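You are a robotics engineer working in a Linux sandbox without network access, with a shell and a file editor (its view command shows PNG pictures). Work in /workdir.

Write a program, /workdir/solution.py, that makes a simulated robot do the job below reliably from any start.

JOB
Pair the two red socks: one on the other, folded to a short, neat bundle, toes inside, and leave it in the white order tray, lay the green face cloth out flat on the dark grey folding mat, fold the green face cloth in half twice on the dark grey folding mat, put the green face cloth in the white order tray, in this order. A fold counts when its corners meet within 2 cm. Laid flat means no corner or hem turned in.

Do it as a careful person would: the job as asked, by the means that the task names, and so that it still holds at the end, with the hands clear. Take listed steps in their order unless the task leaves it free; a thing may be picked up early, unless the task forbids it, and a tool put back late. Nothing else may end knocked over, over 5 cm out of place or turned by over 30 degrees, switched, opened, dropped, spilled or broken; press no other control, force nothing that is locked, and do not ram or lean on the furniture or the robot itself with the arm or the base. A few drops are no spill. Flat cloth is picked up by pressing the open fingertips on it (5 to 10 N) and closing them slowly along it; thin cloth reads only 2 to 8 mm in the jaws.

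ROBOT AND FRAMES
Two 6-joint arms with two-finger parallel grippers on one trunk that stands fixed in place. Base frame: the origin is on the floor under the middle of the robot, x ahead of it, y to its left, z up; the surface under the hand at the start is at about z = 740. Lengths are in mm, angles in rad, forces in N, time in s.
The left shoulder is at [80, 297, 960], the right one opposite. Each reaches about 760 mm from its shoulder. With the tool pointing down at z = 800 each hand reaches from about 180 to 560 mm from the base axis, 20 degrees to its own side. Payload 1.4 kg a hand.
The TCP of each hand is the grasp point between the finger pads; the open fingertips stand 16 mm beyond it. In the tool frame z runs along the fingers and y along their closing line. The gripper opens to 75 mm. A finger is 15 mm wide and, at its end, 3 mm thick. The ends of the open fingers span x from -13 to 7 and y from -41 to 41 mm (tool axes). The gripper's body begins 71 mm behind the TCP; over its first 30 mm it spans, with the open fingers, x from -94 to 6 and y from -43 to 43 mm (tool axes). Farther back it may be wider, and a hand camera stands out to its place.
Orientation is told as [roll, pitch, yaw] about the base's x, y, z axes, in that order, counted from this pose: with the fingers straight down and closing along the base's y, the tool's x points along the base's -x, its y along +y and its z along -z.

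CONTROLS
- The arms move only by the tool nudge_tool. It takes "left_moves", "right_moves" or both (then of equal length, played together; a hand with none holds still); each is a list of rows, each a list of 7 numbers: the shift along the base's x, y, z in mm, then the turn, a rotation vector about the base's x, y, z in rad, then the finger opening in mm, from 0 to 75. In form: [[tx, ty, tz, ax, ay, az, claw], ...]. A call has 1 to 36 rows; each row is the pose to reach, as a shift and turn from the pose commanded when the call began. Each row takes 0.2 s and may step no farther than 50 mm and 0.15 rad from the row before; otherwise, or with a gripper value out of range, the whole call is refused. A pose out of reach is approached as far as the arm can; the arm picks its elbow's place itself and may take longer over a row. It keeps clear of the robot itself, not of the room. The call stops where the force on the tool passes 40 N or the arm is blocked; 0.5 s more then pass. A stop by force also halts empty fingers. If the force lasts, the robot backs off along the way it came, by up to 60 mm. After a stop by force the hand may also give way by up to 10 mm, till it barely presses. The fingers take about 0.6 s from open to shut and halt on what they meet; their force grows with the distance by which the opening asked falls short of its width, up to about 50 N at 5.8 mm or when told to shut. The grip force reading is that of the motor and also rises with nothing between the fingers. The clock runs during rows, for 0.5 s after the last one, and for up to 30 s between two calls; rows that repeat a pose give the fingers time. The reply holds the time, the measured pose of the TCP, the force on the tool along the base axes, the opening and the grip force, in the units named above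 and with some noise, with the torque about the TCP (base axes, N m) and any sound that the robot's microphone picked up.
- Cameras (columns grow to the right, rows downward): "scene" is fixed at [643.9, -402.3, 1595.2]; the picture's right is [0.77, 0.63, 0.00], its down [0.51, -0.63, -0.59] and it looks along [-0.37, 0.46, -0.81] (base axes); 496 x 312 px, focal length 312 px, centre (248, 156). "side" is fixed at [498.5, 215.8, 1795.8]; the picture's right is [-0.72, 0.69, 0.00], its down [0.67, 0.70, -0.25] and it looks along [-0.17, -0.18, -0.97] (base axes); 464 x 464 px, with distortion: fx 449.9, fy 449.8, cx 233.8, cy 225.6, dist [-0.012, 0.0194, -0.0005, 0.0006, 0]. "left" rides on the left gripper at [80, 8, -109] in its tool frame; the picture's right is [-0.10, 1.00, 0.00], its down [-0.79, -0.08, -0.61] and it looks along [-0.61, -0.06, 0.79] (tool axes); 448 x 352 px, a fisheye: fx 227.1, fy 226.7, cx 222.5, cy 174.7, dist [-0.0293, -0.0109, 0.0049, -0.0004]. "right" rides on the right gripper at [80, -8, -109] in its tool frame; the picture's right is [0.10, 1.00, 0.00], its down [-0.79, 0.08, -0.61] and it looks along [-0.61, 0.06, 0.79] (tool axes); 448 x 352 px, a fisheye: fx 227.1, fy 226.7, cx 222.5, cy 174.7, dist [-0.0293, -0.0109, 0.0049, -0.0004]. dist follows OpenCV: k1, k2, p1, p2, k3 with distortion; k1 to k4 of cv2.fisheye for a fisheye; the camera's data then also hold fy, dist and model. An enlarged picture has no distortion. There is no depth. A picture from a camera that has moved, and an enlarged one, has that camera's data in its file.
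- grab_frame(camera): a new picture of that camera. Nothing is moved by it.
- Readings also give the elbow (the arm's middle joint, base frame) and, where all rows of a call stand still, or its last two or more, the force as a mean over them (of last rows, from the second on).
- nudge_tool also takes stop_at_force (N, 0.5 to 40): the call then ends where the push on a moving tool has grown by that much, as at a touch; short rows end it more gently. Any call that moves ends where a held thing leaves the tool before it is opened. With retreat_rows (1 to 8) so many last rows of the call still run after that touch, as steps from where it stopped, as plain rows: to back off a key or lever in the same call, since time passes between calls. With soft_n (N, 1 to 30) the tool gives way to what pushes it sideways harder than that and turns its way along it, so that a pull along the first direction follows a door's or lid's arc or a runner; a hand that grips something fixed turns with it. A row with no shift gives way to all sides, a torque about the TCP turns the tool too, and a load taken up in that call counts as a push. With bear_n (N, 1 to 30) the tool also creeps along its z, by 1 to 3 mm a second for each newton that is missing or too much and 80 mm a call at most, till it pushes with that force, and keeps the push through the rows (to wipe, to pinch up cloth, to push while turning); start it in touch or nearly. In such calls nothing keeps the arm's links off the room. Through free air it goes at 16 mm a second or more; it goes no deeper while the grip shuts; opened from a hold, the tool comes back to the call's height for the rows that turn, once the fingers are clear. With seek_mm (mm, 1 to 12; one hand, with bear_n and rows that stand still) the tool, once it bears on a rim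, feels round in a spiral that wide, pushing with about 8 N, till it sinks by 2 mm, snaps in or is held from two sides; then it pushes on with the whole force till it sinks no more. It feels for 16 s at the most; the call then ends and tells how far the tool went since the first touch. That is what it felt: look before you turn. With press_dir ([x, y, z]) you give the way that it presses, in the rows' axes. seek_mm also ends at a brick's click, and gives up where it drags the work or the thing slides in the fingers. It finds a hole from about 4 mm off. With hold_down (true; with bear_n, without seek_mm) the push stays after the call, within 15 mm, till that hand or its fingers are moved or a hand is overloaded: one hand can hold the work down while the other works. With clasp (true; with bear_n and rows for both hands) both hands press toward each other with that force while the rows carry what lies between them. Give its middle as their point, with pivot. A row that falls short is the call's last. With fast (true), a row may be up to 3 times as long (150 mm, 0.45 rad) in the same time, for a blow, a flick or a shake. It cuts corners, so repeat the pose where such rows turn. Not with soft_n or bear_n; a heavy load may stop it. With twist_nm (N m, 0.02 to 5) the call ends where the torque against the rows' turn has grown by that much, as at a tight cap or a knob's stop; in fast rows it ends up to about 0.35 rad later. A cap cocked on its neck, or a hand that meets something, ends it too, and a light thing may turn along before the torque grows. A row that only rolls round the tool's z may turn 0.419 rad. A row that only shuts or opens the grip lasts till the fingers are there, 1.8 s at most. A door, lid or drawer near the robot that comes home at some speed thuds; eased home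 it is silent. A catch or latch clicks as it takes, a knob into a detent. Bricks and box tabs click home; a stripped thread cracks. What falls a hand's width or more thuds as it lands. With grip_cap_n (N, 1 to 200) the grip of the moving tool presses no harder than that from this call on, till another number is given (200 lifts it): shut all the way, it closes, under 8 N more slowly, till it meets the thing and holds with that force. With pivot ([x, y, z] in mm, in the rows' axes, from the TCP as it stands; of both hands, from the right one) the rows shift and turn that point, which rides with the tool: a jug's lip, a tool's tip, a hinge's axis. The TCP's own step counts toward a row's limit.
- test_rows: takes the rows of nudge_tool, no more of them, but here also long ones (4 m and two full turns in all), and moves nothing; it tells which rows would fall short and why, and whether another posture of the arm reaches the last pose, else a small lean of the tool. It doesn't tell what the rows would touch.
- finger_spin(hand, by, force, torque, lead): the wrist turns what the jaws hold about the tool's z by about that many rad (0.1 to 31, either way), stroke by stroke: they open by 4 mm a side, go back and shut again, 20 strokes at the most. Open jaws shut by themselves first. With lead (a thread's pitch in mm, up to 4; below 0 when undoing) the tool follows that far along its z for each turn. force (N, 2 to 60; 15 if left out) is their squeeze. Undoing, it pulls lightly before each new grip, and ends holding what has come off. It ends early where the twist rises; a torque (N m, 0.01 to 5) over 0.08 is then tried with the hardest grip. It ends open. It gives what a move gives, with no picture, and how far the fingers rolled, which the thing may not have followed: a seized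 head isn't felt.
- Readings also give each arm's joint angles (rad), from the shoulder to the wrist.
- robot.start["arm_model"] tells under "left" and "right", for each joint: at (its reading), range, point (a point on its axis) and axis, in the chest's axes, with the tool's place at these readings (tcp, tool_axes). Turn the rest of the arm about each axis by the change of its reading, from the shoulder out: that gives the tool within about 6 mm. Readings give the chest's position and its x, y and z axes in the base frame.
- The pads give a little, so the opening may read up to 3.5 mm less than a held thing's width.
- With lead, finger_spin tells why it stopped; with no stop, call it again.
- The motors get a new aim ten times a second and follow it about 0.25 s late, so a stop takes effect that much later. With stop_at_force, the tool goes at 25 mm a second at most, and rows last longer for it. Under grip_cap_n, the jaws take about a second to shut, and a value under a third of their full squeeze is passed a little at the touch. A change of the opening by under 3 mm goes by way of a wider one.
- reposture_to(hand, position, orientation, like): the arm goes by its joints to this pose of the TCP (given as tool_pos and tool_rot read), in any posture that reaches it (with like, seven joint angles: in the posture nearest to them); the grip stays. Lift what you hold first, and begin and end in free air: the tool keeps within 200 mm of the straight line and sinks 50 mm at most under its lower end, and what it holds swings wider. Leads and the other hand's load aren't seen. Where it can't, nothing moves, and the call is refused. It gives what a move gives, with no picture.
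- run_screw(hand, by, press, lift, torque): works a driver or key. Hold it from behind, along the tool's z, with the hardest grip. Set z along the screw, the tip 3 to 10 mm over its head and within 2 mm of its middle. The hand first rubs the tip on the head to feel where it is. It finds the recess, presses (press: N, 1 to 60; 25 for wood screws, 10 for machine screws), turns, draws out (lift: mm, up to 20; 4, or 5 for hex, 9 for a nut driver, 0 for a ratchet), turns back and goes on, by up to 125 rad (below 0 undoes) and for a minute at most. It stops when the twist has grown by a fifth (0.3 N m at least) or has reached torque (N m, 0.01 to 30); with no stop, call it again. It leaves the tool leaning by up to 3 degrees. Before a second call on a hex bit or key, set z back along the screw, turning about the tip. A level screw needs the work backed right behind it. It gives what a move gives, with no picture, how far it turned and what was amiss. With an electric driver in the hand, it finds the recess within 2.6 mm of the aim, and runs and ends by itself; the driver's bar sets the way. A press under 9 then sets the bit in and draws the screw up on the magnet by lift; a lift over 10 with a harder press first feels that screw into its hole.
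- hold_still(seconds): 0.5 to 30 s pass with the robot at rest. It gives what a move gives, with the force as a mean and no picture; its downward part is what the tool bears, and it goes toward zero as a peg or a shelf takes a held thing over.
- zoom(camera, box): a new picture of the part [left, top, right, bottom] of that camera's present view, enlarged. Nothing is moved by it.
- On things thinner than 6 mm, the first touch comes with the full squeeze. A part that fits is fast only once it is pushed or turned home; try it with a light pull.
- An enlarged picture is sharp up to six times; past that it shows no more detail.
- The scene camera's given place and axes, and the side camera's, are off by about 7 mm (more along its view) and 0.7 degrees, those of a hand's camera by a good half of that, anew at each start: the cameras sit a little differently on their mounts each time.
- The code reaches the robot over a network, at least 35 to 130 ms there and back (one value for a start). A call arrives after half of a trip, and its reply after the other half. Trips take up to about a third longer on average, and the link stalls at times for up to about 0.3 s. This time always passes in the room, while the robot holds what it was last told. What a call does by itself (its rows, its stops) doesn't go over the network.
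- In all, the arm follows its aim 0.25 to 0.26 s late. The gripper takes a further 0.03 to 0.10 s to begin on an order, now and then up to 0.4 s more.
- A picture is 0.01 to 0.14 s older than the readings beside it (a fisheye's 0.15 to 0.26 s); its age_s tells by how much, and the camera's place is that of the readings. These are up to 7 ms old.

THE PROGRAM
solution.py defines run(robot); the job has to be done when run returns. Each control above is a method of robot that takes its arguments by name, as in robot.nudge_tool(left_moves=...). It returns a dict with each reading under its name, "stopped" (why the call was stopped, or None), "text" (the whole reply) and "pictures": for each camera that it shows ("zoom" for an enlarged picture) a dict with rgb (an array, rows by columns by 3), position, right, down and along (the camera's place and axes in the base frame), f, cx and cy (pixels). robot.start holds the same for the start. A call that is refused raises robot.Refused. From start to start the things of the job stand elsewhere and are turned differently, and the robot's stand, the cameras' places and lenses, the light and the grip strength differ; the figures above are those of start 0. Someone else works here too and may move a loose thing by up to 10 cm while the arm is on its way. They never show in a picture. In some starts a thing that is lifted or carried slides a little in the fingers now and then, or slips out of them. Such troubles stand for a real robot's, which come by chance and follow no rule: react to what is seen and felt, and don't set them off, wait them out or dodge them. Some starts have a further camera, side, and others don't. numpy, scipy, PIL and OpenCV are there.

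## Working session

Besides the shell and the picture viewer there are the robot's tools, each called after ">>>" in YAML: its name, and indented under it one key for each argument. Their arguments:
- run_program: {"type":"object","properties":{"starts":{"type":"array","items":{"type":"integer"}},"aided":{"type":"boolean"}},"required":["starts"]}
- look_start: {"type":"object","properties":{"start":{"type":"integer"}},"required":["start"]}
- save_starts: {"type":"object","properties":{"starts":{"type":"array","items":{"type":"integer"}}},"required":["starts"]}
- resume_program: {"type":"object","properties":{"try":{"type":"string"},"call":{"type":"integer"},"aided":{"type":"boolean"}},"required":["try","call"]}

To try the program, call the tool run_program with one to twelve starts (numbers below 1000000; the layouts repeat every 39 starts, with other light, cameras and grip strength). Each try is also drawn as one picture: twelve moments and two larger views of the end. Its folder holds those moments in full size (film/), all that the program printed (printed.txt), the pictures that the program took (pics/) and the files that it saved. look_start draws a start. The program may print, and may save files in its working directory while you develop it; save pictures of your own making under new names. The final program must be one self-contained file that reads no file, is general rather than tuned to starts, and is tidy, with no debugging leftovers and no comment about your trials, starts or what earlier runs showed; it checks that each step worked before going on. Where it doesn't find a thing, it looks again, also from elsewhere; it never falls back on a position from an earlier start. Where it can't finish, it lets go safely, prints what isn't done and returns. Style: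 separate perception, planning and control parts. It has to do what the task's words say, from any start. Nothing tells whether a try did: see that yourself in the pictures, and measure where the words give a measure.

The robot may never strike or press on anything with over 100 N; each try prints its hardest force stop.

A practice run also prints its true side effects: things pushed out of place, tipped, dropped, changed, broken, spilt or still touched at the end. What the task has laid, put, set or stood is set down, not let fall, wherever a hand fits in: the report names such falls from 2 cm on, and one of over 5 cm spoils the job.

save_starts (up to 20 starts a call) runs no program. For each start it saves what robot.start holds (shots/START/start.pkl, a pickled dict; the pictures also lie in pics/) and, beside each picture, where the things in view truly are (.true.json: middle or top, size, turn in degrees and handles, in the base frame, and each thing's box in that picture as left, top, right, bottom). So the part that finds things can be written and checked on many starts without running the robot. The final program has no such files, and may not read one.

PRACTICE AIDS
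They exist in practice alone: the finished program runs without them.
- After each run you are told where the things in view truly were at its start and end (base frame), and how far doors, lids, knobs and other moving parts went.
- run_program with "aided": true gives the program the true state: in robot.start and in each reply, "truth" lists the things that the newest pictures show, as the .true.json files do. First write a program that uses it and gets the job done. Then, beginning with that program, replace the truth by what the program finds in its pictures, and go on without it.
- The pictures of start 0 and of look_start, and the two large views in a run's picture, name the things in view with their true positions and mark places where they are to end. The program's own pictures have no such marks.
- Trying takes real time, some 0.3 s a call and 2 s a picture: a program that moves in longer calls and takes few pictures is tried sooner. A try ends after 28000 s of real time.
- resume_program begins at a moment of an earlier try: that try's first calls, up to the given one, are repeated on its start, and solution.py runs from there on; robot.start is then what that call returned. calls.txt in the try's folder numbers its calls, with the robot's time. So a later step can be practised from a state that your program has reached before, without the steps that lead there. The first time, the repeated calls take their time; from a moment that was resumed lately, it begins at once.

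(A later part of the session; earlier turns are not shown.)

```bash
cd /workdir; ls runs/056_start1328 | head; grep -n '!' runs/056_start1328/log.txt | head -20; sed -n '100,160p' runs/056_start1328/log.txt | cut -c1-260
```

```text
above02.pkl
above03.pkl
above04.pkl
above05.pkl
above07.pkl
above08.pkl
above09.pkl
above10.pkl
calls.txt
film
97:#130 [219|2426] nudge {'grip_cap_n': 200} L7 [ 407.3 -255.7  745.1] Fz=6.2 g=3.5/20 !left hand out of reach, : row 7 (row 7: the arm is stretched; short by 5.0 mm and 0.0 rad)
196:STORY 397s stack toe cuff stow drag lay_out !not in the lay_out !not in the lay_out lay_out !not in the FAIL(time)
#133 [224|2446] nudge  L12 [409.   53.9 744.7] Fz=8.4 g=3.0/59
#134 [225|2449] nudge  L1 [412.5  72.  745.5] Fz=5.0 g=3.0/59
close_in l [ -5.6 -15.6 -10.3] > [-2.   2.5 -9.5]
#135 [227|2456] nudge  L5 [392.1 115.2 773. ] Fz=-2.0 g=30.1/0
#136 [230|2459] nudge  L13 [235.2 517.1 892.6] Fz=-1.5 g=40.3/0
== LOOK 7 call 141 275 278 264 266 t35 d0 m-52 y-25 at [409.1 -57.4] tray [450. 262.]
#143 [238|2480] nudge  R25 [ 312.3  -72.1 1059.7] Fz=-2.0 g=40.2/0
#146 [244|2490] nudge  R24 [ 256.  -498.6  938.7] Fz=-1.6 g=40.2/0
== ABOVE 276 280 266 270 t35 d0 at [409.8 -57.3] off [0.7 0.1]
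== DO lay_out -1.3 l[ 258.3 -107.1]y-55l4>[296.1 102.2]y-90 r[ 470.4 -206.6]y-20l-4>[ 294.7 -143.8]y-75 edges l[ 247.6 -128.6]>[272.1 102.4] r[ 460.8 -228.6]>[ 270.7 -143.6]
#147 [248|2496] nudge  R12 [ 467.4 -222.7  823.4] Fz=1.7 g=33.4/0
#148 [252|2502] nudge  L19 [ 219.5 -101.7  776.7] Fz=1.2 g=33.4/0
drift [-1.  4.] 0.007
drift [1. 3.] 0.004
#151 [254|2507] nudge  L3 [219.4 -95.4 739.7] Fz=6.7 g=33.4/0 R3 [ 468.7 -221.4  769.6] Fz=2.0 g=33.4/0
#152 [255|2509] nudge  L2 [ 228.4 -107.4  741.5] Fz=3.8 g=33.3/0 R2 [ 466.  -220.6  746.5] Fz=1.9 g=33.4/0
close_in l [-24.3  17.1  -3.6] > [-15.3   5.1  -1.9] r [ 2.9 -2.3 25.9] > [ 0.2 -1.5  2.8]
#153 [256|2515] nudge  L4 [ 227.4 -106.4  739.9] Fz=10.3 g=33.3/0 R4 [ 463.7 -220.3  739. ] Fz=6.6 g=33.4/0
#154 [258|2522] nudge {'grip_cap_n': 200} L7 [ 226.4 -105.8  739.1] Fz=10.8 g=8.8/45 R7 [ 466.1 -199.8  740.1] Fz=6.3 g=3.2/7
#155 [259|2530] nudge {'grip_cap_n': 45} L2 [ 227.  -106.8  740.1] Fz=5.6 g=0.3/58 R2 [ 467.  -198.8  741.2] Fz=2.2 g=2.3/60
#156 [260|2545] nudge  L4 [ 223.2 -108.5  739. ] Fz=11.6 g=0.3/59 R4 [ 460.6 -202.9  743.5] Fz=-2.3 g=2.3/59
#157 [262|2553] nudge  L5 [226.  -89.  748.5] Fz=-1.6 g=30.3/0 R5 [ 464.9 -206.6  795.1] Fz=-2.2 g=29.7/0
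#158 [266|2562] nudge  L19 [237.  516.3 896.9] Fz=-1.2 g=39.1/0
#159 [269|2565] nudge  R12 [ 260.1 -498.8  933.9] Fz=-3.0 g=39.6/0
SETBACK the fabric is not in the fingers
#160 [270|2566] nudge  L1 [236.7 515.4 897.2] Fz=-1.0 g=39.1/0 R1 [ 259.2 -498.7  934.1] Fz=-3.3 g=39.6/0
#161 [272|2568] nudge  L4 [236.4 516.2 897.2] Fz=0.4 g=39.1/0 R4 [ 259.6 -498.7  934.2] Fz=-2.5 g=39.6/0
== LOOK 8 call 166 279 276 267 267 t33 d4 m-52 y-23 at [406.6 -61.3] tray [450. 262.]
#168 [280|2586] nudge  R25 [ 307.8  -79.3 1068. ] Fz=-3.1 g=39.6/0
#171 [286|2596] nudge  R24 [ 257.5 -497.5  941.8] Fz=-2.4 g=39.6/0
== ABOVE 280 277 269 272 t33 d0 at [407.5 -61.4] off [ 0.8 -0.1]
== DO lay_out -1.1 l[ 255.4 -115.7]y-55l4>[296.1 102.2]y-90 r[ 472.4 -209.3]y-25l-4>[ 294.7 -143.8]y-75 edges l[ 245.6 -137.6]>[272.1 102.4] r[ 462.  -230.9]>[ 270.7 -143.6]
#172 [290|2603] nudge  R12 [ 462.2 -226.8  824.2] Fz=2.1 g=33.0/0
#173 [295|2608] nudge  L19 [ 215.4 -103.5  773.3] Fz=-0.4 g=33.3/0
drift [-1.  4.] 0.008
drift [1. 3.] 0.005
#176 [296|2617] nudge  L3 [ 218.8 -106.1  740.9] Fz=5.8 g=33.3/0 R3 [ 464.9 -225.   773.5] Fz=1.0 g=33.0/0
#177 [297|2621] nudge  L2 [ 231.3 -118.9  742. ] Fz=5.8 g=33.2/0 R2 [ 467.5 -222.9  743.9] Fz=2.1 g=33.0/0
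close_in l [-22.   15.1  -2.4] > [-9.6  2.2 -1.3] r [-1.6 -3.8 29.7] > [ 1.1 -1.6  0.2]
#178 [298|2627] nudge  L4 [ 230.6 -118.2  741.1] Fz=12.0 g=33.2/0 R4 [ 467.2 -221.9  739. ] Fz=7.5 g=33.0/0
#179 [300|2637] nudge {'grip_cap_n': 200} L7 [ 239.7 -111.2  741.1] Fz=13.0 g=0.7/59 R7 [ 473.6 -202.6  740.6] Fz=7.8 g=3.8/12
#180 [301|2642] nudge {'grip_cap_n': 45} L2 [ 240.1 -111.8  742.3] Fz=8.1 g=0.7/59 R2 [ 474.1 -197.8  741. ] Fz=3.8 g=2.3/59
#181 [303|2649] nudge  L4 [ 234.1 -111.6  740.8] Fz=10.9 g=0.7/59 R4 [ 469.  -201.2  743.6] Fz=-2.3 g=2.3/59
#182 [304|2656] nudge  L5 [223.1 -95.2 752.3] Fz=-2.7 g=30.3/0 R5 [ 470.9 -205.6  794. ] Fz=-3.0 g=29.8/0
#183 [309|2662] nudge  L18 [234.7 515.1 896.7] Fz=-1.4 g=39.9/0
#184 [312|2665] nudge  R12 [ 261.8 -498.8  935.1] Fz=-1.1 g=39.6/0
SETBACK the fabric is not in the fingers
#185 [313|2667] nudge  L1 [234.3 515.  897.1] Fz=-1.7 g=39.9/0 R1 [ 260.4 -498.6  935.3] Fz=-2.4 g=39.6/0
#186 [314|2670] nudge  L4 [234.3 514.9 896.7] Fz=-1.0 g=39.9/0 R4 [ 260.2 -498.8  935.3] Fz=-0.7 g=39.6/0
== LOOK 9 call 191 280 276 267 266 t31 d12 m-54 y-22 at [406.2 -64.6] tray [450. 262.]
#193 [323|2690] nudge  R26 [ 308.   -86.1 1060.1] Fz=-3.8 g=39.6/0
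#196 [329|2700] nudge  R25 [ 257.9 -500.   940.3] Fz=-2.5 g=39.6/0
== ABOVE 282 277 269 271 t32 d0 at [407.1 -64.4] off [0.8 0.1]
== DO lay_out -1.5 l[ 255.6 -121.5]y10l-12>[296.1 102.2]y-75 r[ 475.4 -211.1]y-5l12>[ 294.7 -143.8]y-75 edges l[ 245.8 -143.5]>[272.1 102.4] r[ 465.6 -233. ]>[ 270.7 -143.6]
#197 [333|2707] nudge  R12 [ 473.5 -228.8  824.3] Fz=2.1 g=32.7/0
#198 [338|2712] nudge  L20 [221.4 -85.6 778.8] Fz=1.7 g=33.3/0
drift [0. 0.] 0.000
drift [1. 2.] 0.005
#201 [339|2719] nudge  L3 [ 239.  -125.5  746.7] Fz=6.5 g=33.1/0 R3 [ 476.1 -227.5  773.1] Fz=2.3 g=32.7/0
#202 [340|2724] nudge  L2 [ 243.9 -131.8  745.8] Fz=7.1 g=33.1/0 R2 [ 476.6 -224.7  746.5] Fz=2.7 g=32.7/0
close_in l [-19.6  12.3   2.7] > [-14.7   6.    1.8] r [ 1.1 -2.  28.4] > [1.6 0.8 1.8]
```

```bash
cd /workdir; cat src/p4_plan.py
```

```text
# ======================================================================================
# Planning: where the hands can go
# ======================================================================================

YAWS = np.radians(np.arange(-180, 180, 5.0))
LEANS = np.arange(-0.49, 0.71, 0.07)

WORK_AREA = Grid((220, -380), (620, 450), 20.0)
CAMERA = np.array([80.0, 0.0, -109.0])      # in the tool frame
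CLEAR_VIEW = 0.235                          # the middle of what a hand's camera sees past the fingers, off their line

Grip = namedtuple("Grip", "p yaw lean tilt")    # a pose of the fingertips
Wish = namedtuple("Wish", "p bias tilt span")   # one finger's point, costs by yaw and lean, the way to the other finger
Plan = namedtuple("Plan", "cost first last")    # each hand's Grip for taking and for setting down
NO_PLAN = Plan(np.inf, None, None)


class Chance:
    """Choices among plans for untidy fabric. They shun the last grips, and stray the longer nothing has changed."""

    def __init__(self):
        self.source, self.last, self.stuck = np.random.default_rng(0), None, 0
        self.let_go = []        # the points of the fabric that were held last

    def note(self, sight):
        last, self.last = self.last, sight
        same = last and abs(sight.area / last.area - 1) < 0.03 and length(sight.centre - last.centre) < 20
        self.stuck = min(self.stuck + 1, 4) if same else 0

    def repeats(self, point):
        return any(length(point - held) < 55 for held in self.let_go)

    def doubt(self, size):
        return self.source.normal(0, size * (1 + 3 * self.stuck))

    def ways(self, count):
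        return direction(2 * np.pi * (self.source.random() + np.arange(count) / count))


def cheapest(plans):
    return min(plans, key=lambda plan: plan.cost, default=NO_PLAN)


def tip_pose(grip):
    return Pose(np.asarray(grip.p, float), turn(grip.tilt) @ tool_axes(grip.yaw, grip.lean))


def tilted(way, angle):
    """The turn that tips the top of a hand toward the way."""
    return level(left_of(way)) * angle


def skews(way):
    """For each yaw, the angle from the way to the closing line."""
    return wrap(YAWS + np.pi / 2 - heading(way), np.pi)


def closing_along(way, weight, most=np.pi):
    """A cost for each yaw that favours a closing line along the way."""
    return np.where(np.abs(skews(way)) < most, weight * skews(way) ** 2, np.inf)[:, None]


class Space:
    """Finds poses that the arms reach, clear of the robot, of each other, of the bench and of the tray."""

    def __init__(self, chains):
        self.chains = chains
        self.tray = None
        self.caution = 8.0      # the least room between a finger and the tray

    def _off_robot(self, balls):
        """Distance from the beam that carries the arms and from the shoulders on it."""
        x, y, z = np.moveaxis(balls[..., :10, :], -1, 0)
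        beam = length(np.maximum(np.stack([x - 168, np.abs(y) - 470, z - 935], -1), 0))
        shoulder = length(np.stack([x - 60, np.abs(y) - 300, z - 960], -1)) - 80
        return (np.minimum(beam, shoulder) - Kinematics.RADII[:10]).min(-1)

    def _off_bench(self, balls):
        balls, radii = balls[..., 1:9, :], Kinematics.RADII[1:9]
        floor = MAT_Z + TRAY_HEIGHT * (self.tray.margin(balls) > -radii - 10)
        return (balls[..., 2] - radii - floor).min(-1)

    def _off_tray(self, tip, span):
        """Distance of the open fingers' lower parts from the tray's wall."""
        outer = np.sign(tip.R[..., :2, 1] @ span)[..., None, None]
        below_rim = MAT_Z + TRAY_HEIGHT + 3 - tip.p[2]
        sides = np.array([[x, y, -up] for up in (0, below_rim) for x in (-10 - up / 4, 10) for y in (-4, length(span) + 4)])
        sides = np.where([False, True, False], outer * sides, sides)
        inside = self.tray.margin(tip.p + sides @ np.swapaxes(tip.R, -1, -2))
        return np.maximum(inside.min(-1) - TRAY_WALL, -inside.max(-1))

    def eased(self, hand, tool):
        """The pose itself or, where the arm cannot take it, one close by."""
        chain = self.chains[hand]
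        inward = unit((chain.base - tool.p) * [1, 1, 0])
        roll = chain.solve(tool)[2]
        tool = Pose(tool.p, tool.R @ turn(UP * (np.clip(roll, 0.1 - chain.most_roll, chain.most_roll - 0.1) - roll)))
        tilts = turn(np.multiply.outer(sorted(np.arange(-25, 65) * 0.02, key=abs), np.cross(UP, inward))) @ tool.R
        points = tool.p + (tool.R - tilts) @ TIP
        for pull in range(0, 200, 5):
            _, slack, roll = chain.solve(Pose(points + pull * inward, tilts), as_read=True)
            fits = (slack > 0.07) & (np.abs(roll) < chain.most_roll - 0.02)
            if fits.any():
                tool = Pose(points[fits.argmax()] + pull * inward, tilts[fits.argmax()])
                break
        for _ in range(20):
            lack = -self._off_robot(chain.balls(tool))
            if lack < 1:
                break
            tool = Pose(tool.p + [lack, 0, 0], tool.R)
        return tool

    def relaxed(self, hand, tip):
        """The pose's point, or one nearer to the shoulder where the arm is bent enough for its readings to be true."""
        chain = self.chains[hand]
        points = tip.p + np.outer(np.arange(0, 41, 5), unit((chain.base - tip.p) * [1, 1, 0]))
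        return points[np.minimum(chain.solve(tool_at(Pose(points, tip.R)))[1], 0.28).argmax()]

    def costs(self, hand, wish):
        """The cost of meeting the wish, for each yaw and lean; infinite where it cannot be done."""
        chain, (point, R) = self.chains[hand], tip_pose(Grip(wish.p, *np.meshgrid(YAWS, LEANS, indexing="ij"), wish.tilt))
        tool = tool_at(Pose(point, R))
        outward = unit((tool.p - chain.base) * [1, 1, 0])
        strays = (25 * UP, -8 * UP, level(wish.span) / 2 + 6 * outward - 14 * UP)
        slack = np.min([chain.solve(Pose(tool.p + stray, R))[1] for stray in strays], axis=0)
        slack = np.minimum(slack, chain.most_roll - 0.15 - np.abs(chain.solve(tool)[2]))
        balls = chain.balls(tool)
        room = np.min([self._off_robot(balls), self._off_robot(balls + level(wish.span) / 2), self._off_bench(balls) - 14,
                       self._off_tray(Pose(point, R), wish.span) - self.caution], axis=0)
        cost = (LEANS - 0.1) ** 2 + 0.3 * np.exp(-np.maximum(slack, 0) / 0.12) + 0.3 * np.exp(-np.maximum(room, 0) / 12)
        return np.where((slack > 0.1) & (room > 0), cost + wish.bias, np.inf)

    def hold(self, wishes):
        """The best Grips that meet each hand's wish, and their cost."""
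        options = {}
        for hand, wish in wishes.items():
            cost = self.costs(hand, wish)
            best = np.argsort(cost, axis=None)[:120 if len(wishes) > 1 else 1]
            yaws, leans = np.unravel_index(best, cost.shape)
            options[hand] = (cost[yaws, leans], Grip(wish.p, YAWS[yaws], LEANS[leans], wish.tilt))
        total = next(iter(options.values()))[0]
        if len(wishes) > 1:
            left, right = (self.chains[hand].balls(tool_at(tip_pose(options[hand][1]))) for hand in wishes)
            apart = np.array([(length(one[:, None, None] - right) - Kinematics.RADII[:, None, None]
                               - Kinematics.RADII).min((0, 2)) for one in left])
            total = np.add.outer(*(cost for cost, _ in options.values()))
            total = np.where(apart > 0, total + 0.6 * np.exp(-np.maximum(apart, 0) / 15), np.inf)
        chosen = np.unravel_index(total.argmin(), total.shape)
        return {hand: grip._replace(yaw=grip.yaw[k], lean=grip.lean[k])
                for (hand, (_, grip)), k in zip(options.items(), chosen)}, total.min()

    def carry(self, picks, places, ends, stiffness, steady):
        """A Plan for taking something as the picks wish and setting it down as the places do.

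        For each hand and each yaw of taking, ends holds the yaw of setting down that wrings the thing least.
        Straying from that is weighed by stiffness, and a marked change of lean, which skews the thing, by steady.
        """
        wrung = {hand: stiffness * (YAWS - end[:, None])[..., None] ** 2 for hand, end in ends.items()}
        skewed = steady * np.maximum(np.abs(LEANS - LEANS[:, None]) - 0.15, 0) ** 2
        later = {hand: ((self.costs(hand, wish)[:, None] + skewed).min(-1) + wrung[hand]).min(1)
                 for hand, wish in places.items()}
        first, cost = self.hold({hand: wish._replace(bias=wish.bias + later[hand]) for hand, wish in picks.items()})
        if np.isinf(cost):
            return NO_PLAN
        strain = {hand: wrung[hand][YAWS == grip.yaw][0] + skewed[LEANS == grip.lean] for hand, grip in first.items()}
        last, more = self.hold({hand: wish._replace(bias=wish.bias + strain[hand]) for hand, wish in places.items()})
        return Plan(cost + more, first, last)

    def parking(self, hand, lens):
        """The pose of an idle hand: beside the work or, where it would hide that from the camera, high above it."""
        beside = Pose(np.array([260, 500 * SIDE[hand], 940]), tool_axes(0.0))
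        rays = unit(at_height(WORK_AREA.xy, MAT_Z) - lens)[..., None, :]
        hidden = (length(np.cross(rays, self.chains[hand].balls(tool_at(beside)) - lens)) < Kinematics.RADII).any(-1)
        return beside if hidden.mean() < 0.03 else Pose(np.array([330, 400 * SIDE[hand], 1230]), tool_axes(0.0, 1.3))

    def lookout(self, outline):
        """The hand, and the pose of its fingertips, whose camera shows the outline best from above."""
        yaws, tilts = np.meshgrid(YAWS, np.arange(0, 0.9, 0.05))
        middle = at_height(Rect.around(outline).centre, MAT_Z)
        distance = np.maximum(260, 2.9 * (np.abs(direction(yaws) @ (outline - middle[:2]).T).max(-1) + 22))
        lens = CAMERA + np.multiply.outer(distance, [-np.sin(CLEAR_VIEW), 0, np.cos(CLEAR_VIEW)])
        hand = HANDS[int(middle[1] < 0)]
        chain = self.chains[hand]
        R = turn(np.multiply.outer(tilts, np.cross(unit((middle - chain.base) * [1, 1, 0]), UP)))
        R = R @ tool_axes(yaws, -CLEAR_VIEW)
        tool = Pose(middle - (R @ lens[..., None])[..., 0], R)
        _, slack, roll = chain.solve(tool)
        fits = (slack > 0.12) & (np.abs(roll) < chain.most_roll - 0.25) & (self._off_robot(chain.balls(tool)) > 20)
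        cost = tilts + distance / 500 + 0.03 * np.abs(yaws) + 10 * ~fits
        k = np.unravel_index(cost.argmin(), cost.shape)
        return hand, Pose(tool.p[k] + R[k] @ TIP, R[k])


# ======================================================================================
# Planning: taking fabric by an edge
# ======================================================================================

# A point on a fabric's edge, the way that leads off the fabric there, and the share of its tilt that a hand takes it with.
Edge = namedtuple("Edge", "p out tilt", defaults=(1.0,))

# One finger stands depth inside the edge and the other margin outside it, the hand tipped outward by tilt and
# turned by skew at most; closing, they move inward by lead. With all the layers in them, the jaws read at least thick.
# The edge is carried over an arch that is sag lower than the fabric allows, and let go at height, tipped by back.
# How much it matters that the hand keeps its lean on the way is told by steady.
Style = namedtuple("Style", "depth margin tilt sag height back thick lead skew steady",
                   defaults=(THINNEST, 8.0, 0.6, 0.0))
LAYING = Style(24, 9, 0.08, 0, 755, 0.4)
TOP_LAYER = Style(100, -36, 0.0, 0, 758, 0.4, lead=-32)
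FIRST_FOLD = Style(24, 9, 0.1, 12, 756, 0.3, skew=0.2)
SECOND_FOLD = Style(24, 12, 0.15, 20, 762, 0.55, 2.9, steady=7)
PACKET = Style(37, 10, 0.25, 0, 760, 0.45, 4.2, 3)
SOCK = Style(20, 9, 0.1, 0, 760, 0.3, steady=3)
TOE_FOLD = Style(30, 12, 0.15, 8, 768, 0.3, 2.4)
CUFF_FOLD = Style(32, 12, 0.15, 4, 780, 0.4, 2.4)
BUNDLE = Style(47, 13, 0.16, 0, 764, 0.3, 4.9)

EdgePlan = namedtuple("EdgePlan", "cost first last style edges goals")


def dearer(plan, by):
    return plan._replace(cost=plan.cost + by)


def plan_edges(space, style, edges, goals, twist=None, stiffness=3.0):
    """How each hand takes its edge and brings it to its goal, where it is tipped less if it must be.

    The fabric is turned by twist on the way or, with no twist given, folded over, which mirrors the grip.
    """
    if twist is None:
        ends = {hand: YAWS + wrap(heading(goals[hand].out) - heading(edge.out), np.pi) - 2 * skews(edge.out)
                for hand, edge in edges.items()}
    else:
        ends = dict.fromkeys(edges, YAWS + twist)
    picks = {hand: Wish(at_height(p - style.depth * out, MAT_Z), closing_along(out, 2.0, style.skew),
                        tilted(out, share * style.tilt), (style.depth + style.margin) * out)
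             for hand, (p, out, share) in edges.items()}
    best = NO_PLAN
    for less in (0, 0.5, 1):
        if best.cost > 2 * less:
            back = (1 - less) * style.back
            places = {hand: Wish(at_height(p - style.depth * out, style.height), closing_along(out, 0.5),
                                 tilted(out, back), 22 * out) for hand, (p, out, _) in goals.items()}
            plan = space.carry(picks, places, ends, stiffness, style.steady)
            best = cheapest([best, dearer(EdgePlan(*plan, style._replace(back=back), edges, goals), 2 * less)])
    return best


def plan_one_hand(space, style, edge, goal, twist=None, stiffness=3.0):
    """The best way for either hand to bring the edge to the goal."""
    return cheapest(plan_edges(space, style, {hand: edge}, {hand: goal}, twist, stiffness) for hand in HANDS)


def plan_stripping(space, mat):
    """Grips for both hands close beside each other on the mat, and what they cost."""
    middle = np.array([np.clip(400, mat.x - 100, mat.x + 100), mat.y - 30])
    return space.hold({hand: Wish(at_height(middle + [0, 60 * side], MAT_Z), closing_along(np.array([1.0, 0]), 0.1),
                                  tilted(np.array([0, side]), 0.3), np.zeros(2)) for hand, side in SIDE.items()})


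def arch(first, last, top, count=8):
    """Poses along a pointed arch from one grip to another."""
    poses = []
    for angle in np.linspace(0, np.pi, count + 1)[1:]:
        share = (1 - np.cos(angle)) / 2
        rise = top * (np.sin(angle) + 1 - abs(np.cos(angle))) / 2
        p, *attitude = (a + share * (b - a) for a, b in zip(first, last))
        poses.append(tip_pose(Grip(p + rise * UP, *attitude)))
    return poses


# ======================================================================================
# Planning: the socks
# ======================================================================================

def toe_edge(sock, angle=0.0):
    """The edge at the toe, or so far round the toe's curve toward the sole."""
    ahead = -sock.at(0)[1]
    out = turned(ahead, angle * np.sign(left_of(ahead) @ sock.bulge))
    return Edge(sock.toe + (out - ahead) * sock.width / 2, out)


def cuff_edge(sock, sideways=False):
    """The edge at the cuff's end, or close to it on the side away from the heel."""
    way = sock.at(sock.size)[1]
    out = -left_of(way) * np.sign(left_of(way) @ sock.bulge)
    return Edge(sock.cuff - 24 * way + out * sock.width / 2, out) if sideways else Edge(sock.cuff, way)


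def plan_stack(space, socks):
    """Both hands take one sock at its ends and lay it on the other. Returns the plan and the lower sock."""
    best = (NO_PLAN, None)
    for angle, sideways, (upper, lower) in product((0, 0.35, 0.7, 1.0, -0.7, -1.57), (False, True), permutations(socks)):
        twist = wrap(heading(lower.cuff - lower.toe) - heading(upper.cuff - upper.toe))
        hands = HANDS if lower.toe[1] > lower.cuff[1] else HANDS[::-1]
        edges, goals = ({hand: (toe_edge(sock, angle), cuff_edge(sock, sideways))[hands.index(hand)] for hand in HANDS}
                        for sock in (upper, lower))
        awkward = 2 * abs(angle) + sideways + abs(lower.heel[0] - 450) / 60
        awkward += max(0, space.tray.margin(lower.points).max() + 35) / 10
        if awkward < best[0].cost and upper.face == lower.face and abs(twist) < 1.6 and goals["left"].p[1] - goals["right"].p[1] > 100:
            plan = dearer(plan_edges(space, SOCK, edges, goals, twist), awkward)
            best = (plan, lower) if plan.cost < best[0].cost else best
    return best


def plan_toe_fold(space, pair):
    """The toes are laid just past the heels."""
    crease, onward = (pair.at(pair.size - share * SOCK_LENGTH)[0] for share in (0.68, 0.36))
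    way = unit(onward - crease)
    return plan_one_hand(space, TOE_FOLD, toe_edge(pair), Edge(crease + (length(pair.toe - crease) - 10) * way, way))


def plan_cuff_fold(space, pair):
    """The cuffs are laid over the toes, right up to the first fold."""
    way = unit(pair.toe - pair.at(0.45 * pair.size)[0])
    return cheapest(dearer(plan_one_hand(space, style, cuff_edge(pair), Edge(pair.toe + 13 * way, way)), cramped)
                    for cramped, style in ((0, CUFF_FOLD), (0.4, CUFF_FOLD._replace(margin=6, tilt=0.03))))


def plan_spread(space, sight, sock, others, mat, chance):
    """One hand takes a sock by an end, or else by any edge, and lays it out across a free part of the mat.

    A sock that lies flat is turned over if its heel would face the robot.
    """
    flip = np.pi * (is_flat_sock(sight, sock) and sock.face < 0)
    options = [(toe_edge(sock), -1, 0.2), (cuff_edge(sock), 1, 0)]
    options += [(Edge(sight.rim(way), way), 1, 3) for way in chance.ways(2)]
    plans = []
    for edge, side, doubt in options:
        doubt += chance.doubt(0.3) + 0.7 * chance.repeats(edge.p)
        for x in np.linspace(max(mat.x - 100, 340), min(mat.x + 130, 540), 5):
            cuff, heel, toe = np.array([x, mat.y]) + [(0, 105), (5, -50), (-75, -170)]
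            lane = np.vstack([np.linspace(cuff, heel, 5), np.linspace(heel, toe, 5)])
            crowded = max(0, 75 - cKDTree(others).query(lane)[0].min()) if len(others) else 0
            goal = Edge(cuff, np.array([0, 1.0])) if side > 0 else Edge(toe, unit(toe - cuff))
            twist = wrap(heading(goal.out) - heading(edge.out) + flip)
            plan = plan_one_hand(space, SOCK, edge, goal, twist)
            plans.append(dearer(plan, doubt + crowded / 8 + 0.2 * abs(twist) + abs(x - 460) / 300))
    return cheapest(plans)


def plan_bundle(space, bundle, side):
    """A hand takes all layers of the bundle on the given side and lays it as far back in the tray as it reaches."""
    tray, best = space.tray, NO_PLAN
    for back, angle in product(range(95, -61, -15), (0, 0.6, -0.6)):
        out, awkward = turned(side, angle), (95 - back) / 30 + 3 * abs(angle)
        edge = Edge(bundle.rim(out), out)
        for way in (-tray.axes[0], -tray.axes[1], tray.axes[1]):
            if awkward < best.cost:
                goal = Edge(tray.centre + back * tray.axes[0] + length(edge.p - bundle.centre) * way, way)
                plan = plan_edges(space, BUNDLE, {"left": edge}, {"left": goal}, wrap(heading(way) - heading(out)))
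                best = cheapest([best, dearer(plan, awkward + 0.2 * (1 - way @ out))])
    return best


# ======================================================================================
# Planning: the face cloth
# ======================================================================================

# The inner layer of the second fold takes the shorter way round, and so comes out longer than the outer one.
# The first fold makes up for that: it lays the upper hem this far toward the right side, which stays where it is.
INNER_LEAD = 5.0

# The stiff spine draws the second fold's edge back, so it is set down this far beyond its goal and toward the hems.
SPRING_BACK = np.array([6.0, 2.0])


def hem_at(corner, out):
    """The point close to a corner on that one of its two hems which faces most the given way."""
    normal, along = max(permutations([turned(-corner.inward, sign * np.pi / 4) for sign in (-1, 1)]),
                        key=lambda hems: hems[0] @ out)
    return Edge(corner.p - 16 * along, normal)


def plan_draw(space, heap, goal, leading, chance):
    """One hand takes the heap by a corner, best by one that lies the leading way, or else by any edge."""
    options = [(2.5 + chance.doubt(0.3), Edge(heap.rim(way), way)) for way in chance.ways(6)]
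    for corner, sign in product(find_corners(heap.outline), (-1, 1)):
        cost = chance.doubt(0.1) + 1.5 * chance.repeats(corner.p)
        cost -= 0.3 * corner.score + (corner.p - heap.centre) @ leading / 28000
        options.append((cost, hem_at(corner, sign * left_of(corner.inward))))
    best = NO_PLAN
    for cost, edge in sorted(options, key=lambda option: option[0]):
        if cost < best.cost:
            plan = plan_one_hand(space, LAYING, edge, goal, wrap(heading(goal.out) - heading(edge.out)), 0.1)
            best = cheapest([best, plan._replace(cost=cost + 0.5 * plan.cost)])
    return best


def plan_drag(space, heap, place, chance):
    """The heap is drawn across the middle of its place."""
    way = unit(place.centre - heap.centre)
    return plan_draw(space, heap, Edge(place.centre + 115 * way, way), place.centre - heap.centre, chance)


def near_side(place):
    return Edge(place.centre - 150 * place.axes[0], -place.axes[0])


def plan_shake_out(space, heap, place, chance):
    """The heap is hung up, so that it falls open, and laid down toward the robot."""
    return plan_draw(space, heap, near_side(place), np.zeros(2), chance)


def plan_unfold(space, corners, place):
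    """One hand pinches the top layer of the folded cloth by its loose corner, so that it falls open when hung up."""
    edge, goal = Edge(corners[0], unit(unit(corners[0] - corners[1::2]).sum(0))), near_side(place)
    return plan_one_hand(space, TOP_LAYER, edge, goal, wrap(heading(goal.out) - heading(edge.out)), 0.1)


def plan_lift(space, heap, place, chance):
    """Two grips, best at neighbouring corners, by which the cloth is hung up and laid on its place."""
    pairs = []
    for left, right in permutations(find_corners(heap.outline), 2):
        line = left.p - right.p
        span, aside = length(line) / CLOTH_SIDE, (heap.outline - left.p) @ left_of(unit(line))
        if 0.63 < span < 1.08 and line[1] > 60:
            cost = min(aside.max(), -aside.min()) / 60 - left.score - right.score - 0.7 * span
            cost += 0.2 * (np.pi / 2 - heading(line)) ** 2 + max(0, 130 - line[1]) / 60 + chance.doubt(0.07)
            cost += 1.2 * (chance.repeats(left.p) and chance.repeats(right.p))
            pairs.append((cost, left, right, -left_of(unit(line)) * np.sign(aside.max() + aside.min())))
    goals = {hand: Edge(place.centre + [-CLOTH_SIDE / 2 - 4, 123 * SIDE[hand]] @ place.axes, -place.axes[0])
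             for hand in HANDS}
    best = NO_PLAN
    for cost, left, right, out in sorted(pairs, key=lambda pair: pair[0])[:8]:
        if cost < best.cost:
            plan = plan_edges(space, LAYING, {"left": hem_at(left, out), "right": hem_at(right, out)}, goals,
                              np.pi / 2 - heading(left.p - right.p), 0.4)
            best = cheapest([best, plan._replace(cost=cost + 0.3 * plan.cost)])
    return best


def plan_second_fold(space, corners):
    """One hand lays the left short side on the right one, so that the crease, the spine, faces the tray."""
    taken, other = corners[2:].mean(0), corners[:2].mean(0)
    out = unit(taken - other)
    return plan_one_hand(space, SECOND_FOLD, Edge(taken, out), Edge(other + SPRING_BACK @ [-out, left_of(out)], -out))


def corner_edge(corner, out, aside, angle):
    """The edge close to a corner on the hem that faces out; with an angle, it is taken across the corner."""
    return Edge(corner - (16 - 20 * angle) * aside, np.cos(angle) * out + np.sin(angle) * aside)


def plan_first_fold(space, corners):
    """Both hands lay the far hem on the near one. They take it as squarely as they can reach it."""
    near_right, far_right, far_left, near_left = corners
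    out = unit(far_left + far_right - near_left - near_right)
    edges, goals, extra = {}, {}, 0
    for hand, far, near in (("left", far_left, near_left), ("right", far_right, near_right)):
        best, aside = (np.inf, 0, None, None), SIDE[hand] * left_of(out)
        for awkward, angle, tilt, inset in ((0, 0, 1, 0), (0.06, 0.2, 1, 0), (0.18, 0.35, 1, 0), (0.45, 0.5, 1, 0),
                                            (0.6, 0.35, 0.4, 0), (0.9, 0.5, 0.4, 0), (1, 0, 1, 18), (1.3, 0.6, 0, 0)):
            if awkward + 0.1 < best[0]:
                edge = corner_edge(far - inset * aside, out, aside, angle)._replace(tilt=tilt)
                goal = corner_edge(near - inset * aside - INNER_LEAD * left_of(out), -out, aside, angle)
                cost = awkward + plan_edges(space, FIRST_FOLD, {hand: edge}, {hand: goal}).cost
                best = (cost, awkward, edge, goal) if cost < best[0] else best
        if np.isinf(best[0]):
            return NO_PLAN
        extra, edges[hand], goals[hand] = extra + best[1], *best[2:]
    return dearer(plan_edges(space, FIRST_FOLD, edges, goals), extra)


def plan_folds(space, corners):
    """The plan of the first fold, with the cost of both."""
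    half = np.array([corners[0], corners[:2].mean(0), corners[2:].mean(0), corners[3]])
    later = plan_second_fold(space, half).cost
    return dearer(plan_first_fold(space, corners), later) if np.isfinite(later) else NO_PLAN


def cloth_place(space, mat):
    """The square on the mat, clear of the tray, where the cloth is folded most easily, and what that costs."""
    def badness(square):
        rim = np.concatenate([np.linspace(a, b, 12) for a, b in zip(square.corners, np.roll(square.corners, 1, 0))])
        return (max(0, 4 - mat.margin(rim).min()) / 8 + max(0, 36 + space.tray.margin(rim).max()) / 8
                + abs(square.x - 420) / 150 + abs(square.y - mat.y) / 60)

    squares = (Rect(*(mat.centre + shift), mat.yaw, CLOTH_SIDE, CLOTH_SIDE)
               for shift in product(range(-76, 61, 6), range(-96, 25, 8)))
    squares = sorted(squares, key=badness)
    least, best = badness(squares[0]) + 7, (squares[0], np.inf)
    for square in squares[:140]:
        if badness(square) + 0.8 < least:
            cost = plan_folds(space, square._replace(long=CLOTH_SIDE + 8, wide=CLOTH_SIDE + 8).corners).cost
            if badness(square) + cost < least:
                least, best = badness(square) + cost, (square, cost)
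    return best


def plan_packet(space, corners):
    """A hand takes the folded cloth by its spine, toward the loose hems, and draws it across the tray's near end."""
    tray, along = space.tray, unit(corners[2] - corners[3])
    edge = Edge(corners[2:].mean(0) - 22 * along, left_of(along))
    goal = Edge(tray.centre + [84 - tray.long / 2, tray.wide / 2 - 28] @ tray.axes, tray.axes[1])
    return plan_one_hand(space, PACKET, edge, goal, wrap(heading(goal.out) - heading(edge.out)))
```

```bash
cd /workdir; diff dev/src_055/p4_plan.py src/p4_plan.py; sed -n 1,70p src/p0_head.py; nproc; uptime
```

```text
8c8
< LEANS = np.arange(-0.56, 0.71, 0.07)
---
> LEANS = np.arange(-0.49, 0.71, 0.07)
15c15
< Wish = namedtuple("Wish", "p yaws tilt span")   # a point for one finger, a cost for each yaw, the way to the other finger
---
> Wish = namedtuple("Wish", "p bias tilt span")   # one finger's point, costs by yaw and lean, the way to the other finger
62c62
<     return np.where(np.abs(skews(way)) < most, weight * skews(way) ** 2, np.inf)
---
>     return np.where(np.abs(skews(way)) < most, weight * skews(way) ** 2, np.inf)[:, None]
133c133
<         return np.where((slack > 0.1) & (room > 0), cost + wish.yaws[:, None], np.inf)
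---
>         return np.where((slack > 0.1) & (room > 0), cost + wish.bias, np.inf)
154c154
<     def carry(self, picks, places, ends, stiffness=3.0):
---
>     def carry(self, picks, places, ends, stiffness, steady):
157a158
>         Straying from that is weighed by stiffness, and a marked change of lean, which skews the thing, by steady.
159,161c160,164
<         wrung = {hand: stiffness * (YAWS - end[:, None]) ** 2 for hand, end in ends.items()}
<         later = {hand: (self.costs(hand, wish).min(1) + wrung[hand]).min(1) for hand, wish in places.items()}
<         first, cost = self.hold({hand: wish._replace(yaws=wish.yaws + later[hand]) for hand, wish in picks.items()})
---
>         wrung = {hand: stiffness * (YAWS - end[:, None])[..., None] ** 2 for hand, end in ends.items()}
>         skewed = steady * np.maximum(np.abs(LEANS - LEANS[:, None]) - 0.15, 0) ** 2
>         later = {hand: ((self.costs(hand, wish)[:, None] + skewed).min(-1) + wrung[hand]).min(1)
>                  for hand, wish in places.items()}
>         first, cost = self.hold({hand: wish._replace(bias=wish.bias + later[hand]) for hand, wish in picks.items()})
164,165c167,168
<         last, more = self.hold({hand: wish._replace(yaws=wish.yaws + wrung[hand][YAWS == first[hand].yaw][0])
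<                                 for hand, wish in places.items()})
---
>         strain = {hand: wrung[hand][YAWS == grip.yaw][0] + skewed[LEANS == grip.lean] for hand, grip in first.items()}
>         last, more = self.hold({hand: wish._replace(bias=wish.bias + strain[hand]) for hand, wish in places.items()})
203c206,208
< Style = namedtuple("Style", "depth margin tilt sag height back thick lead skew", defaults=(THINNEST, 8.0, 0.6))
---
> # How much it matters that the hand keeps its lean on the way is told by steady.
> Style = namedtuple("Style", "depth margin tilt sag height back thick lead skew steady",
>                    defaults=(THINNEST, 8.0, 0.6, 0.0))
205c210
< TOP_LAYER = Style(66, -32, 0.05, 0, 758, 0.4, lead=0)
---
> TOP_LAYER = Style(100, -36, 0.0, 0, 758, 0.4, lead=-32)
207c212
< SECOND_FOLD = Style(24, 12, 0.15, 20, 762, 0.55, 2.9)
---
> SECOND_FOLD = Style(24, 12, 0.15, 20, 762, 0.55, 2.9, steady=7)
209c214
< SOCK = Style(20, 9, 0.1, 0, 760, 0.3)
---
> SOCK = Style(20, 9, 0.1, 0, 760, 0.3, steady=3)
240,241c245,246
<             plan = EdgePlan(*space.carry(picks, places, ends, stiffness), style._replace(back=back), edges, goals)
<             best = cheapest([best, dearer(plan, 2 * less)])
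---
>             plan = space.carry(picks, places, ends, stiffness, style.steady)
>             best = cheapest([best, dearer(EdgePlan(*plan, style._replace(back=back), edges, goals), 2 * less)])
"""Pairs two socks, lays out and folds a face cloth, and puts both in the order tray.

Lengths are in mm and angles in rad, in the robot's base frame.
"""
from collections import namedtuple
from contextlib import suppress
from itertools import combinations, permutations, product

import cv2
import numpy as np
from scipy import ndimage, sparse
from scipy.optimize import least_squares
from scipy.sparse.csgraph import dijkstra
from scipy.spatial import cKDTree
from scipy.spatial.transform import Rotation

HANDS = ("left", "right")
SIDE = {"left": 1.0, "right": -1.0}
MAT_Z = 742.0                       # height of the work surface
MAT_SIZE = (390.0, 330.0)
TRAY_HEIGHT = 40.0
TRAY_SIZE = (340.0, 210.0)
TRAY_WALL = 6.0
CLOTH_SIDE = 278.0
SOCK_LENGTH = 308.0
SOCK_WIDTH = 62.0
THINNEST = 1.0                      # the jaws read more than this with any fabric in them
TIP = np.array([3.0, 0.0, 16.0])    # middle between the fingertips, in the tool frame
UP = np.array([0.0, 0.0, 1.0])


class Unfinished(Exception):
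    """A step of the job could not be done."""


class Setback(Exception):
    """A manoeuvre went wrong; it can be tried again after a new look."""


class OutOfReach(Setback):
    """An arm has fallen short of a pose."""


class Blocked(Setback):
    """A hand has met something hard."""


# ======================================================================================
# Geometry
# ======================================================================================

Pose = namedtuple("Pose", "p R")


def turn(vector):
    vector = np.asarray(vector, float)
    if vector.ndim == 1:
        return cv2.Rodrigues(vector)[0]
    return Rotation.from_rotvec(vector.reshape(-1, 3)).as_matrix().reshape(vector.shape + (3,))


def turn_vector(matrix):
    return Rotation.from_matrix(matrix).as_rotvec()


def length(v):
    return np.linalg.norm(v, axis=-1)


def dot(a, b):
2
 03:05:18 up 14:46,  0 users,  load average: 0.08, 0.02, 0.09
```

```bash
cd /workdir; sed -n '90,100p' runs/056_start1328/log.txt | cut -c1-260; grep -n 'L[0-9]* \[' runs/056_start1328/log.txt | sed -n '1,200p' | cut -c1-120 | tail -60 | head -5; ls runs/056_start1328/ | tail -20; sed -n '128,150p' runs/056_start1328/calls.txt | cut -c1-400; grep -n "DO fold_cloth" runs/05[56]*/log.txt | cut -c1-230
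```

```text
== DO drag -0.8 l[ 385.3 -239.8]y-35l36>[414.6  69.5]y0 edges l[ 396.6 -218.7]>[414.6  93.5]
#125 [213|2408] nudge  L22 [ 388.4 -219.1  828.8] Fz=2.4 g=33.6/0
drift [ 6. -9.] 0.014
#127 [215|2412] nudge  L3 [ 394.1 -228.8  769.5] Fz=1.4 g=33.6/0
#128 [216|2416] nudge  L2 [ 401.1 -238.6  750.6] Fz=1.2 g=30.8/0
close_in l [-6.7  6.5 22.6] > [ 0.4 -3.3  3.7]
#129 [217|2420] nudge  L4 [ 405.9 -244.3  745.4] Fz=7.5 g=32.8/0
#130 [219|2426] nudge {'grip_cap_n': 200} L7 [ 407.3 -255.7  745.1] Fz=6.2 g=3.5/20 !left hand out of reach, : row 7 (row 7: the arm is stretched; short by 5.0 mm and 0.0 rad)
#131 [220|2430] nudge {'grip_cap_n': 45} L2 [ 406.9 -256.   745.2] Fz=5.1 g=3.3/59
#132 [221|2434] nudge  L3 [ 397.1 -253.9  747. ] Fz=1.3 g=3.3/59
#133 [224|2446] nudge  L12 [409.   53.9 744.7] Fz=8.4 g=3.0/59
93:#127 [215|2412] nudge  L3 [ 394.1 -228.8  769.5] Fz=1.4 g=33.6/0
94:#128 [216|2416] nudge  L2 [ 401.1 -238.6  750.6] Fz=1.2 g=30.8/0
96:#129 [217|2420] nudge  L4 [ 405.9 -244.3  745.4] Fz=7.5 g=32.8/0
97:#130 [219|2426] nudge {'grip_cap_n': 200} L7 [ 407.3 -255.7  745.1] Fz=6.2 g=3.5/20 !left hand out of reach, : row 7 
98:#131 [220|2430] nudge {'grip_cap_n': 45} L2 [ 406.9 -256.   745.2] Fz=5.1 g=3.3/59
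look06.pkl
look07.pkl
look08.pkl
look09.pkl
look10.pkl
pics
printed.txt
rec.pkl
s01_stack.png
s02_toe.png
s03_cuff.png
s04_stow.png
s04x_hang.png
s05_end.png
s06_drag.png
s07_lay_out.png
s08_lay_out.png
s09_lay_out.png
s10_lay_out.png
solution.py
128 215.8 s nudge_tool
129 217.2 s nudge_tool
130 219.2 s nudge_tool
131 220.2 s nudge_tool
132 221.3 s nudge_tool
133 224.3 s nudge_tool
134 225.1 s nudge_tool
135 226.7 s nudge_tool
136 229.9 s nudge_tool
137 230.0 s grab_frame
138 230.1 s grab_frame
139 230.2 s grab_frame
140 232.5 s grab_frame
141 232.5 s zoom
142 232.7 s zoom
143 238.3 s nudge_tool
144 238.3 s grab_frame
145 238.4 s zoom
146 243.8 s nudge_tool
147 247.9 s nudge_tool
148 252.3 s nudge_tool
149 252.3 s grab_frame
150 252.4 s grab_frame
```

```bash
cd /workdir; sed -n '70,287p' src/p0_head.py
```

```text
def dot(a, b):
    return (a * b).sum(-1)


def unit(v):
    return v / (np.linalg.norm(v, axis=-1, keepdims=True) + 1e-9)


def heading(v):
    return np.arctan2(v[..., 1], v[..., 0])


def direction(angle):
    return np.stack([np.cos(angle), np.sin(angle)], -1)


def left_of(v):
    return np.stack([-v[..., 1], v[..., 0]], -1)


def turned(v, angle):
    return np.cos(angle) * v + np.sin(angle) * left_of(v)


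def wrap(angle, period=2 * np.pi):
    return (angle + period / 2) % period - period / 2


def at_height(xy, z):
    xy = np.asarray(xy, float)[..., :2]
    return np.concatenate([xy, np.full(xy.shape[:-1] + (1,), float(z))], -1)


def level(xy):
    return at_height(xy, 0)


def tool_at(tip):
    """The TCP's pose for a pose of the fingertips."""
    return Pose(tip.p - tip.R @ TIP, tip.R)


def tool_axes(yaw, lean=0.0):
    """Tool turned by yaw about the vertical, its fingers leaning that way; the closing line is level."""
    return turn(np.multiply.outer(yaw, UP)) @ turn(np.multiply.outer(lean, [0, -1, 0])) @ np.diag([-1.0, 1.0, -1.0])


class Rect(namedtuple("Rect", "x y yaw long wide")):
    """A rectangle on the table."""

    @property
    def centre(self):
        return np.array([self.x, self.y])

    @property
    def axes(self):
        return np.array([direction(self.yaw), direction(self.yaw + np.pi / 2)])

    @property
    def corners(self):
        signs = np.array([[-1, -1], [1, -1], [1, 1], [-1, 1]])
        return self.centre + (signs * [self.long / 2, self.wide / 2]) @ self.axes

    def margin(self, points):
        """How far inside the rectangle the points lie."""
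        local = (np.asarray(points)[..., :2] - self.centre) @ self.axes.T
        return (np.array([self.long, self.wide]) / 2 - np.abs(local)).min(-1)

    @staticmethod
    def around(points):
        (x, y), (a, b), degrees = cv2.minAreaRect(np.asarray(points, np.float32))
        yaw = np.radians(degrees) + (np.pi / 2 if b > a else 0)
        return Rect(x, y, wrap(yaw, np.pi), max(a, b), min(a, b))


class View:
    """A picture with the camera that took it."""

    def __init__(self, picture):
        self.rgb = picture["rgb"]
        self.position = np.array(picture["position"], float)
        u, _, v = np.linalg.svd([picture["right"], picture["down"], picture["along"]])
        self.axes = u @ v
        self.focal = np.array([picture["f"], picture.get("fy", picture["f"])])
        self.middle = np.array([picture["cx"], picture["cy"]]) - 0.5
        self.dist = picture.get("dist")
        self.fisheye = picture.get("model") == "fisheye"

    def placed(self, position, axes):
        view = View.__new__(View)
        view.__dict__.update(self.__dict__, position=position, axes=axes)
        return view

    def _distort(self, xy):
        if self.dist is None:
            return xy
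        r2 = (xy ** 2).sum(-1, keepdims=True)
        if self.fisheye:
            return xy * (1 + r2 * np.polyval(self.dist[::-1], r2))
        k1, k2, p1, p2, k3 = self.dist
        cross = 2 * xy[..., :1] * xy[..., 1:]
        return xy * (1 + r2 * (k1 + r2 * (k2 + r2 * k3))) + cross * [p1, p2] + (r2 + 2 * xy ** 2) * [p2, p1]

    def pixels(self, points):
        q = (np.asarray(points, float) - self.position) @ self.axes.T
        if self.fisheye:
            xy = unit(q[..., :2]) * np.arctan2(length(q[..., :2]), q[..., 2])[..., None]
        else:
            xy = q[..., :2] / np.maximum(q[..., 2:], 1e-3)
        return self._distort(xy) * self.focal + self.middle

    def rays(self, pixels):
        seen = (np.asarray(pixels, float) - self.middle) / self.focal
        xy = seen
        for _ in range(0 if self.dist is None else 6):
            xy = xy + seen - self._distort(xy)
        if self.fisheye:
            angle = length(xy)[..., None]
            return np.concatenate([unit(xy) * np.sin(angle), np.cos(angle)], -1) @ self.axes
        return unit(np.concatenate([xy, np.ones_like(xy[..., :1])], -1)) @ self.axes

    def on_plane(self, pixels, z):
        rays = self.rays(pixels)
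        return (self.position + rays * (z - self.position[2]) / rays[..., 2:])[..., :2]

    def sample(self, image, points):
        """Values of an image of this view at points in space; NaN outside the picture."""
        uv = self.pixels(points)
        return ndimage.map_coordinates(np.asarray(image, np.float32), [uv[..., 1], uv[..., 0]],
                                       order=1, cval=np.nan)


class Grid:
    """A square-celled map of a part of the table; columns run along x and rows along y."""

    def __init__(self, low, high, cell):
        self.low, self.cell = np.asarray(low, float), cell
        self.xy = np.stack(np.meshgrid(np.arange(low[0], high[0], cell), np.arange(low[1], high[1], cell)), -1)

    def warp(self, view, z):
        uv = view.pixels(at_height(self.xy, z)).astype(np.float32)
        return cv2.remap(view.rgb, uv[..., 0], uv[..., 1], cv2.INTER_LINEAR)

    def place(self, cells):
        return self.low + np.asarray(cells, float) * self.cell

    def cells(self, xy):
        return (np.asarray(xy, float)[..., :2] - self.low) / self.cell

    def outline(self, mask):
        """The outer contour of a mask's largest part, anticlockwise."""
        contours, _ = cv2.findContours(mask.astype(np.uint8), cv2.RETR_EXTERNAL, cv2.CHAIN_APPROX_NONE)
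        contour = max(contours, key=cv2.contourArea)
        return self.place(contour[::1 if cv2.contourArea(contour, True) > 0 else -1, 0])


class Kinematics:
    """An arm: a swing, three pitch joints, a sideways wrist joint and a roll. Poses may be stacked."""

    # Balls that cover the fingers, the gripper and its camera (tool frame), then the wrist and the forearm.
    GRIPPER = np.array([[-6, 0, -20], [-22, 30, -92], [-22, -30, -92], [-74, 32, -92], [-74, -32, -92],
                        [-44, 0, -140], [35, 0, -125], [92, 0, -122]])
    RADII = np.array([24, 28, 28, 30, 30, 32, 14, 16, 36, 38, 40, 40, 40, 40])

    def __init__(self, model, chest):
        used = [i for i, axis in enumerate(model["axis"]) if length(np.array(axis)) > 0.5]
        points = np.array(model["point"])[used] + chest
        R = Rotation.from_matrix(np.array(model["tool_axes"]).T).as_matrix()
        knuckle = points[5] + R[:, 2] * ((points[4] - points[5]) @ R[:, 2])
        self.base = at_height(points[0], points[1, 2])
        self.shoulder = length(points[1] - self.base)
        self.links = length(np.diff([*points[1:4], knuckle], axis=0))
        self.knuckle = R.T @ (knuckle - model["tcp"] - chest)
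        rest = self._bends(np.array([*points[1:4], knuckle]), unit(points[1] - self.base))
        self.limits = (np.array(model["range"]) - np.array(model["at"])[:, None])[used[1:4]] + rest[:, None]
        self.most_roll = model["range"][used[5]][1]
        self.shift = np.zeros(3)        # of the true wrist from where it is read

    @staticmethod
    def _bends(joints, out):
        links = np.diff(joints, axis=-2)
        return wrap(np.diff(np.arctan2(-links[..., 2], dot(links, out[..., None, :])), axis=-1, prepend=0))

    def _elbow_slack(self, span, out, as_read):
        """How much more the elbow may straighten. Near full stretch, true or as read, the readings are worthless."""
        error, (upper, fore, _) = dot(out, self.shift), self.links
        span = span + np.maximum(0.2 * error, -1.5 * error) + as_read * error
        return np.arccos(np.clip((span ** 2 - upper ** 2 - fore ** 2) / (2 * upper * fore), -1, 1)) - 0.2

    def solve(self, tool, as_read=False):
        """The places of shoulder, elbow, wrist and knuckle, the least angle to a pitch limit, and the roll."""
        knuckle, fingers = tool.p + tool.R @ self.knuckle, tool.R[..., 2]
        out = unit((knuckle - self.base) * [1, 1, 0])
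        across = np.cross(UP, out)
        link = unit(fingers - dot(fingers, across)[..., None] * across)
        shoulder, wrist = self.base + self.shoulder * out, knuckle - self.links[2] * link
        span, way = length(wrist - shoulder)[..., None], unit(wrist - shoulder)
        along = (span ** 2 + self.links[0] ** 2 - self.links[1] ** 2) / (2 * span)
        elbow = shoulder + along * way + np.sqrt(np.maximum(self.links[0] ** 2 - along ** 2, 0)) * np.cross(way, across)
        joints = np.stack([shoulder, elbow, wrist, knuckle], -2)
        bends = self._bends(joints, out)
        slack = np.minimum(bends - self.limits[:, 0], self.limits[:, 1] - bends).min(-1)
        slack = np.minimum(slack, self._elbow_slack(span[..., 0], out, as_read))
        back = np.cross(across, link)
        return joints, slack, np.arctan2(-dot(back, tool.R[..., 1]), dot(back, tool.R[..., 0]))

    def jacobian(self, tool):
        joints = self.solve(tool)[0]
        across = unit(np.cross(UP, joints[0] - self.base))
        axes = np.array([UP, across, across, across, unit(np.cross(across, tool.R[:, 2])), tool.R[:, 2]])
        return np.vstack([np.cross(axes, tool.p - np.array([self.base, *joints, joints[3]])).T, axes.T])

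    def balls(self, tool):
        joints = self.solve(tool)[0]
        shoulder, elbow, wrist, knuckle = np.moveaxis(joints, -2, 0)
        motor = knuckle + 85 * unit(np.cross(tool.R[..., 2], np.cross(UP, shoulder - self.base)))
        arm = np.stack([motor] + [wrist + share * (elbow - wrist) for share in np.linspace(0, 1, 5)], -2)
        return np.concatenate([tool.p[..., None, :] + self.GRIPPER @ np.swapaxes(tool.R, -1, -2), arm], -2)
```

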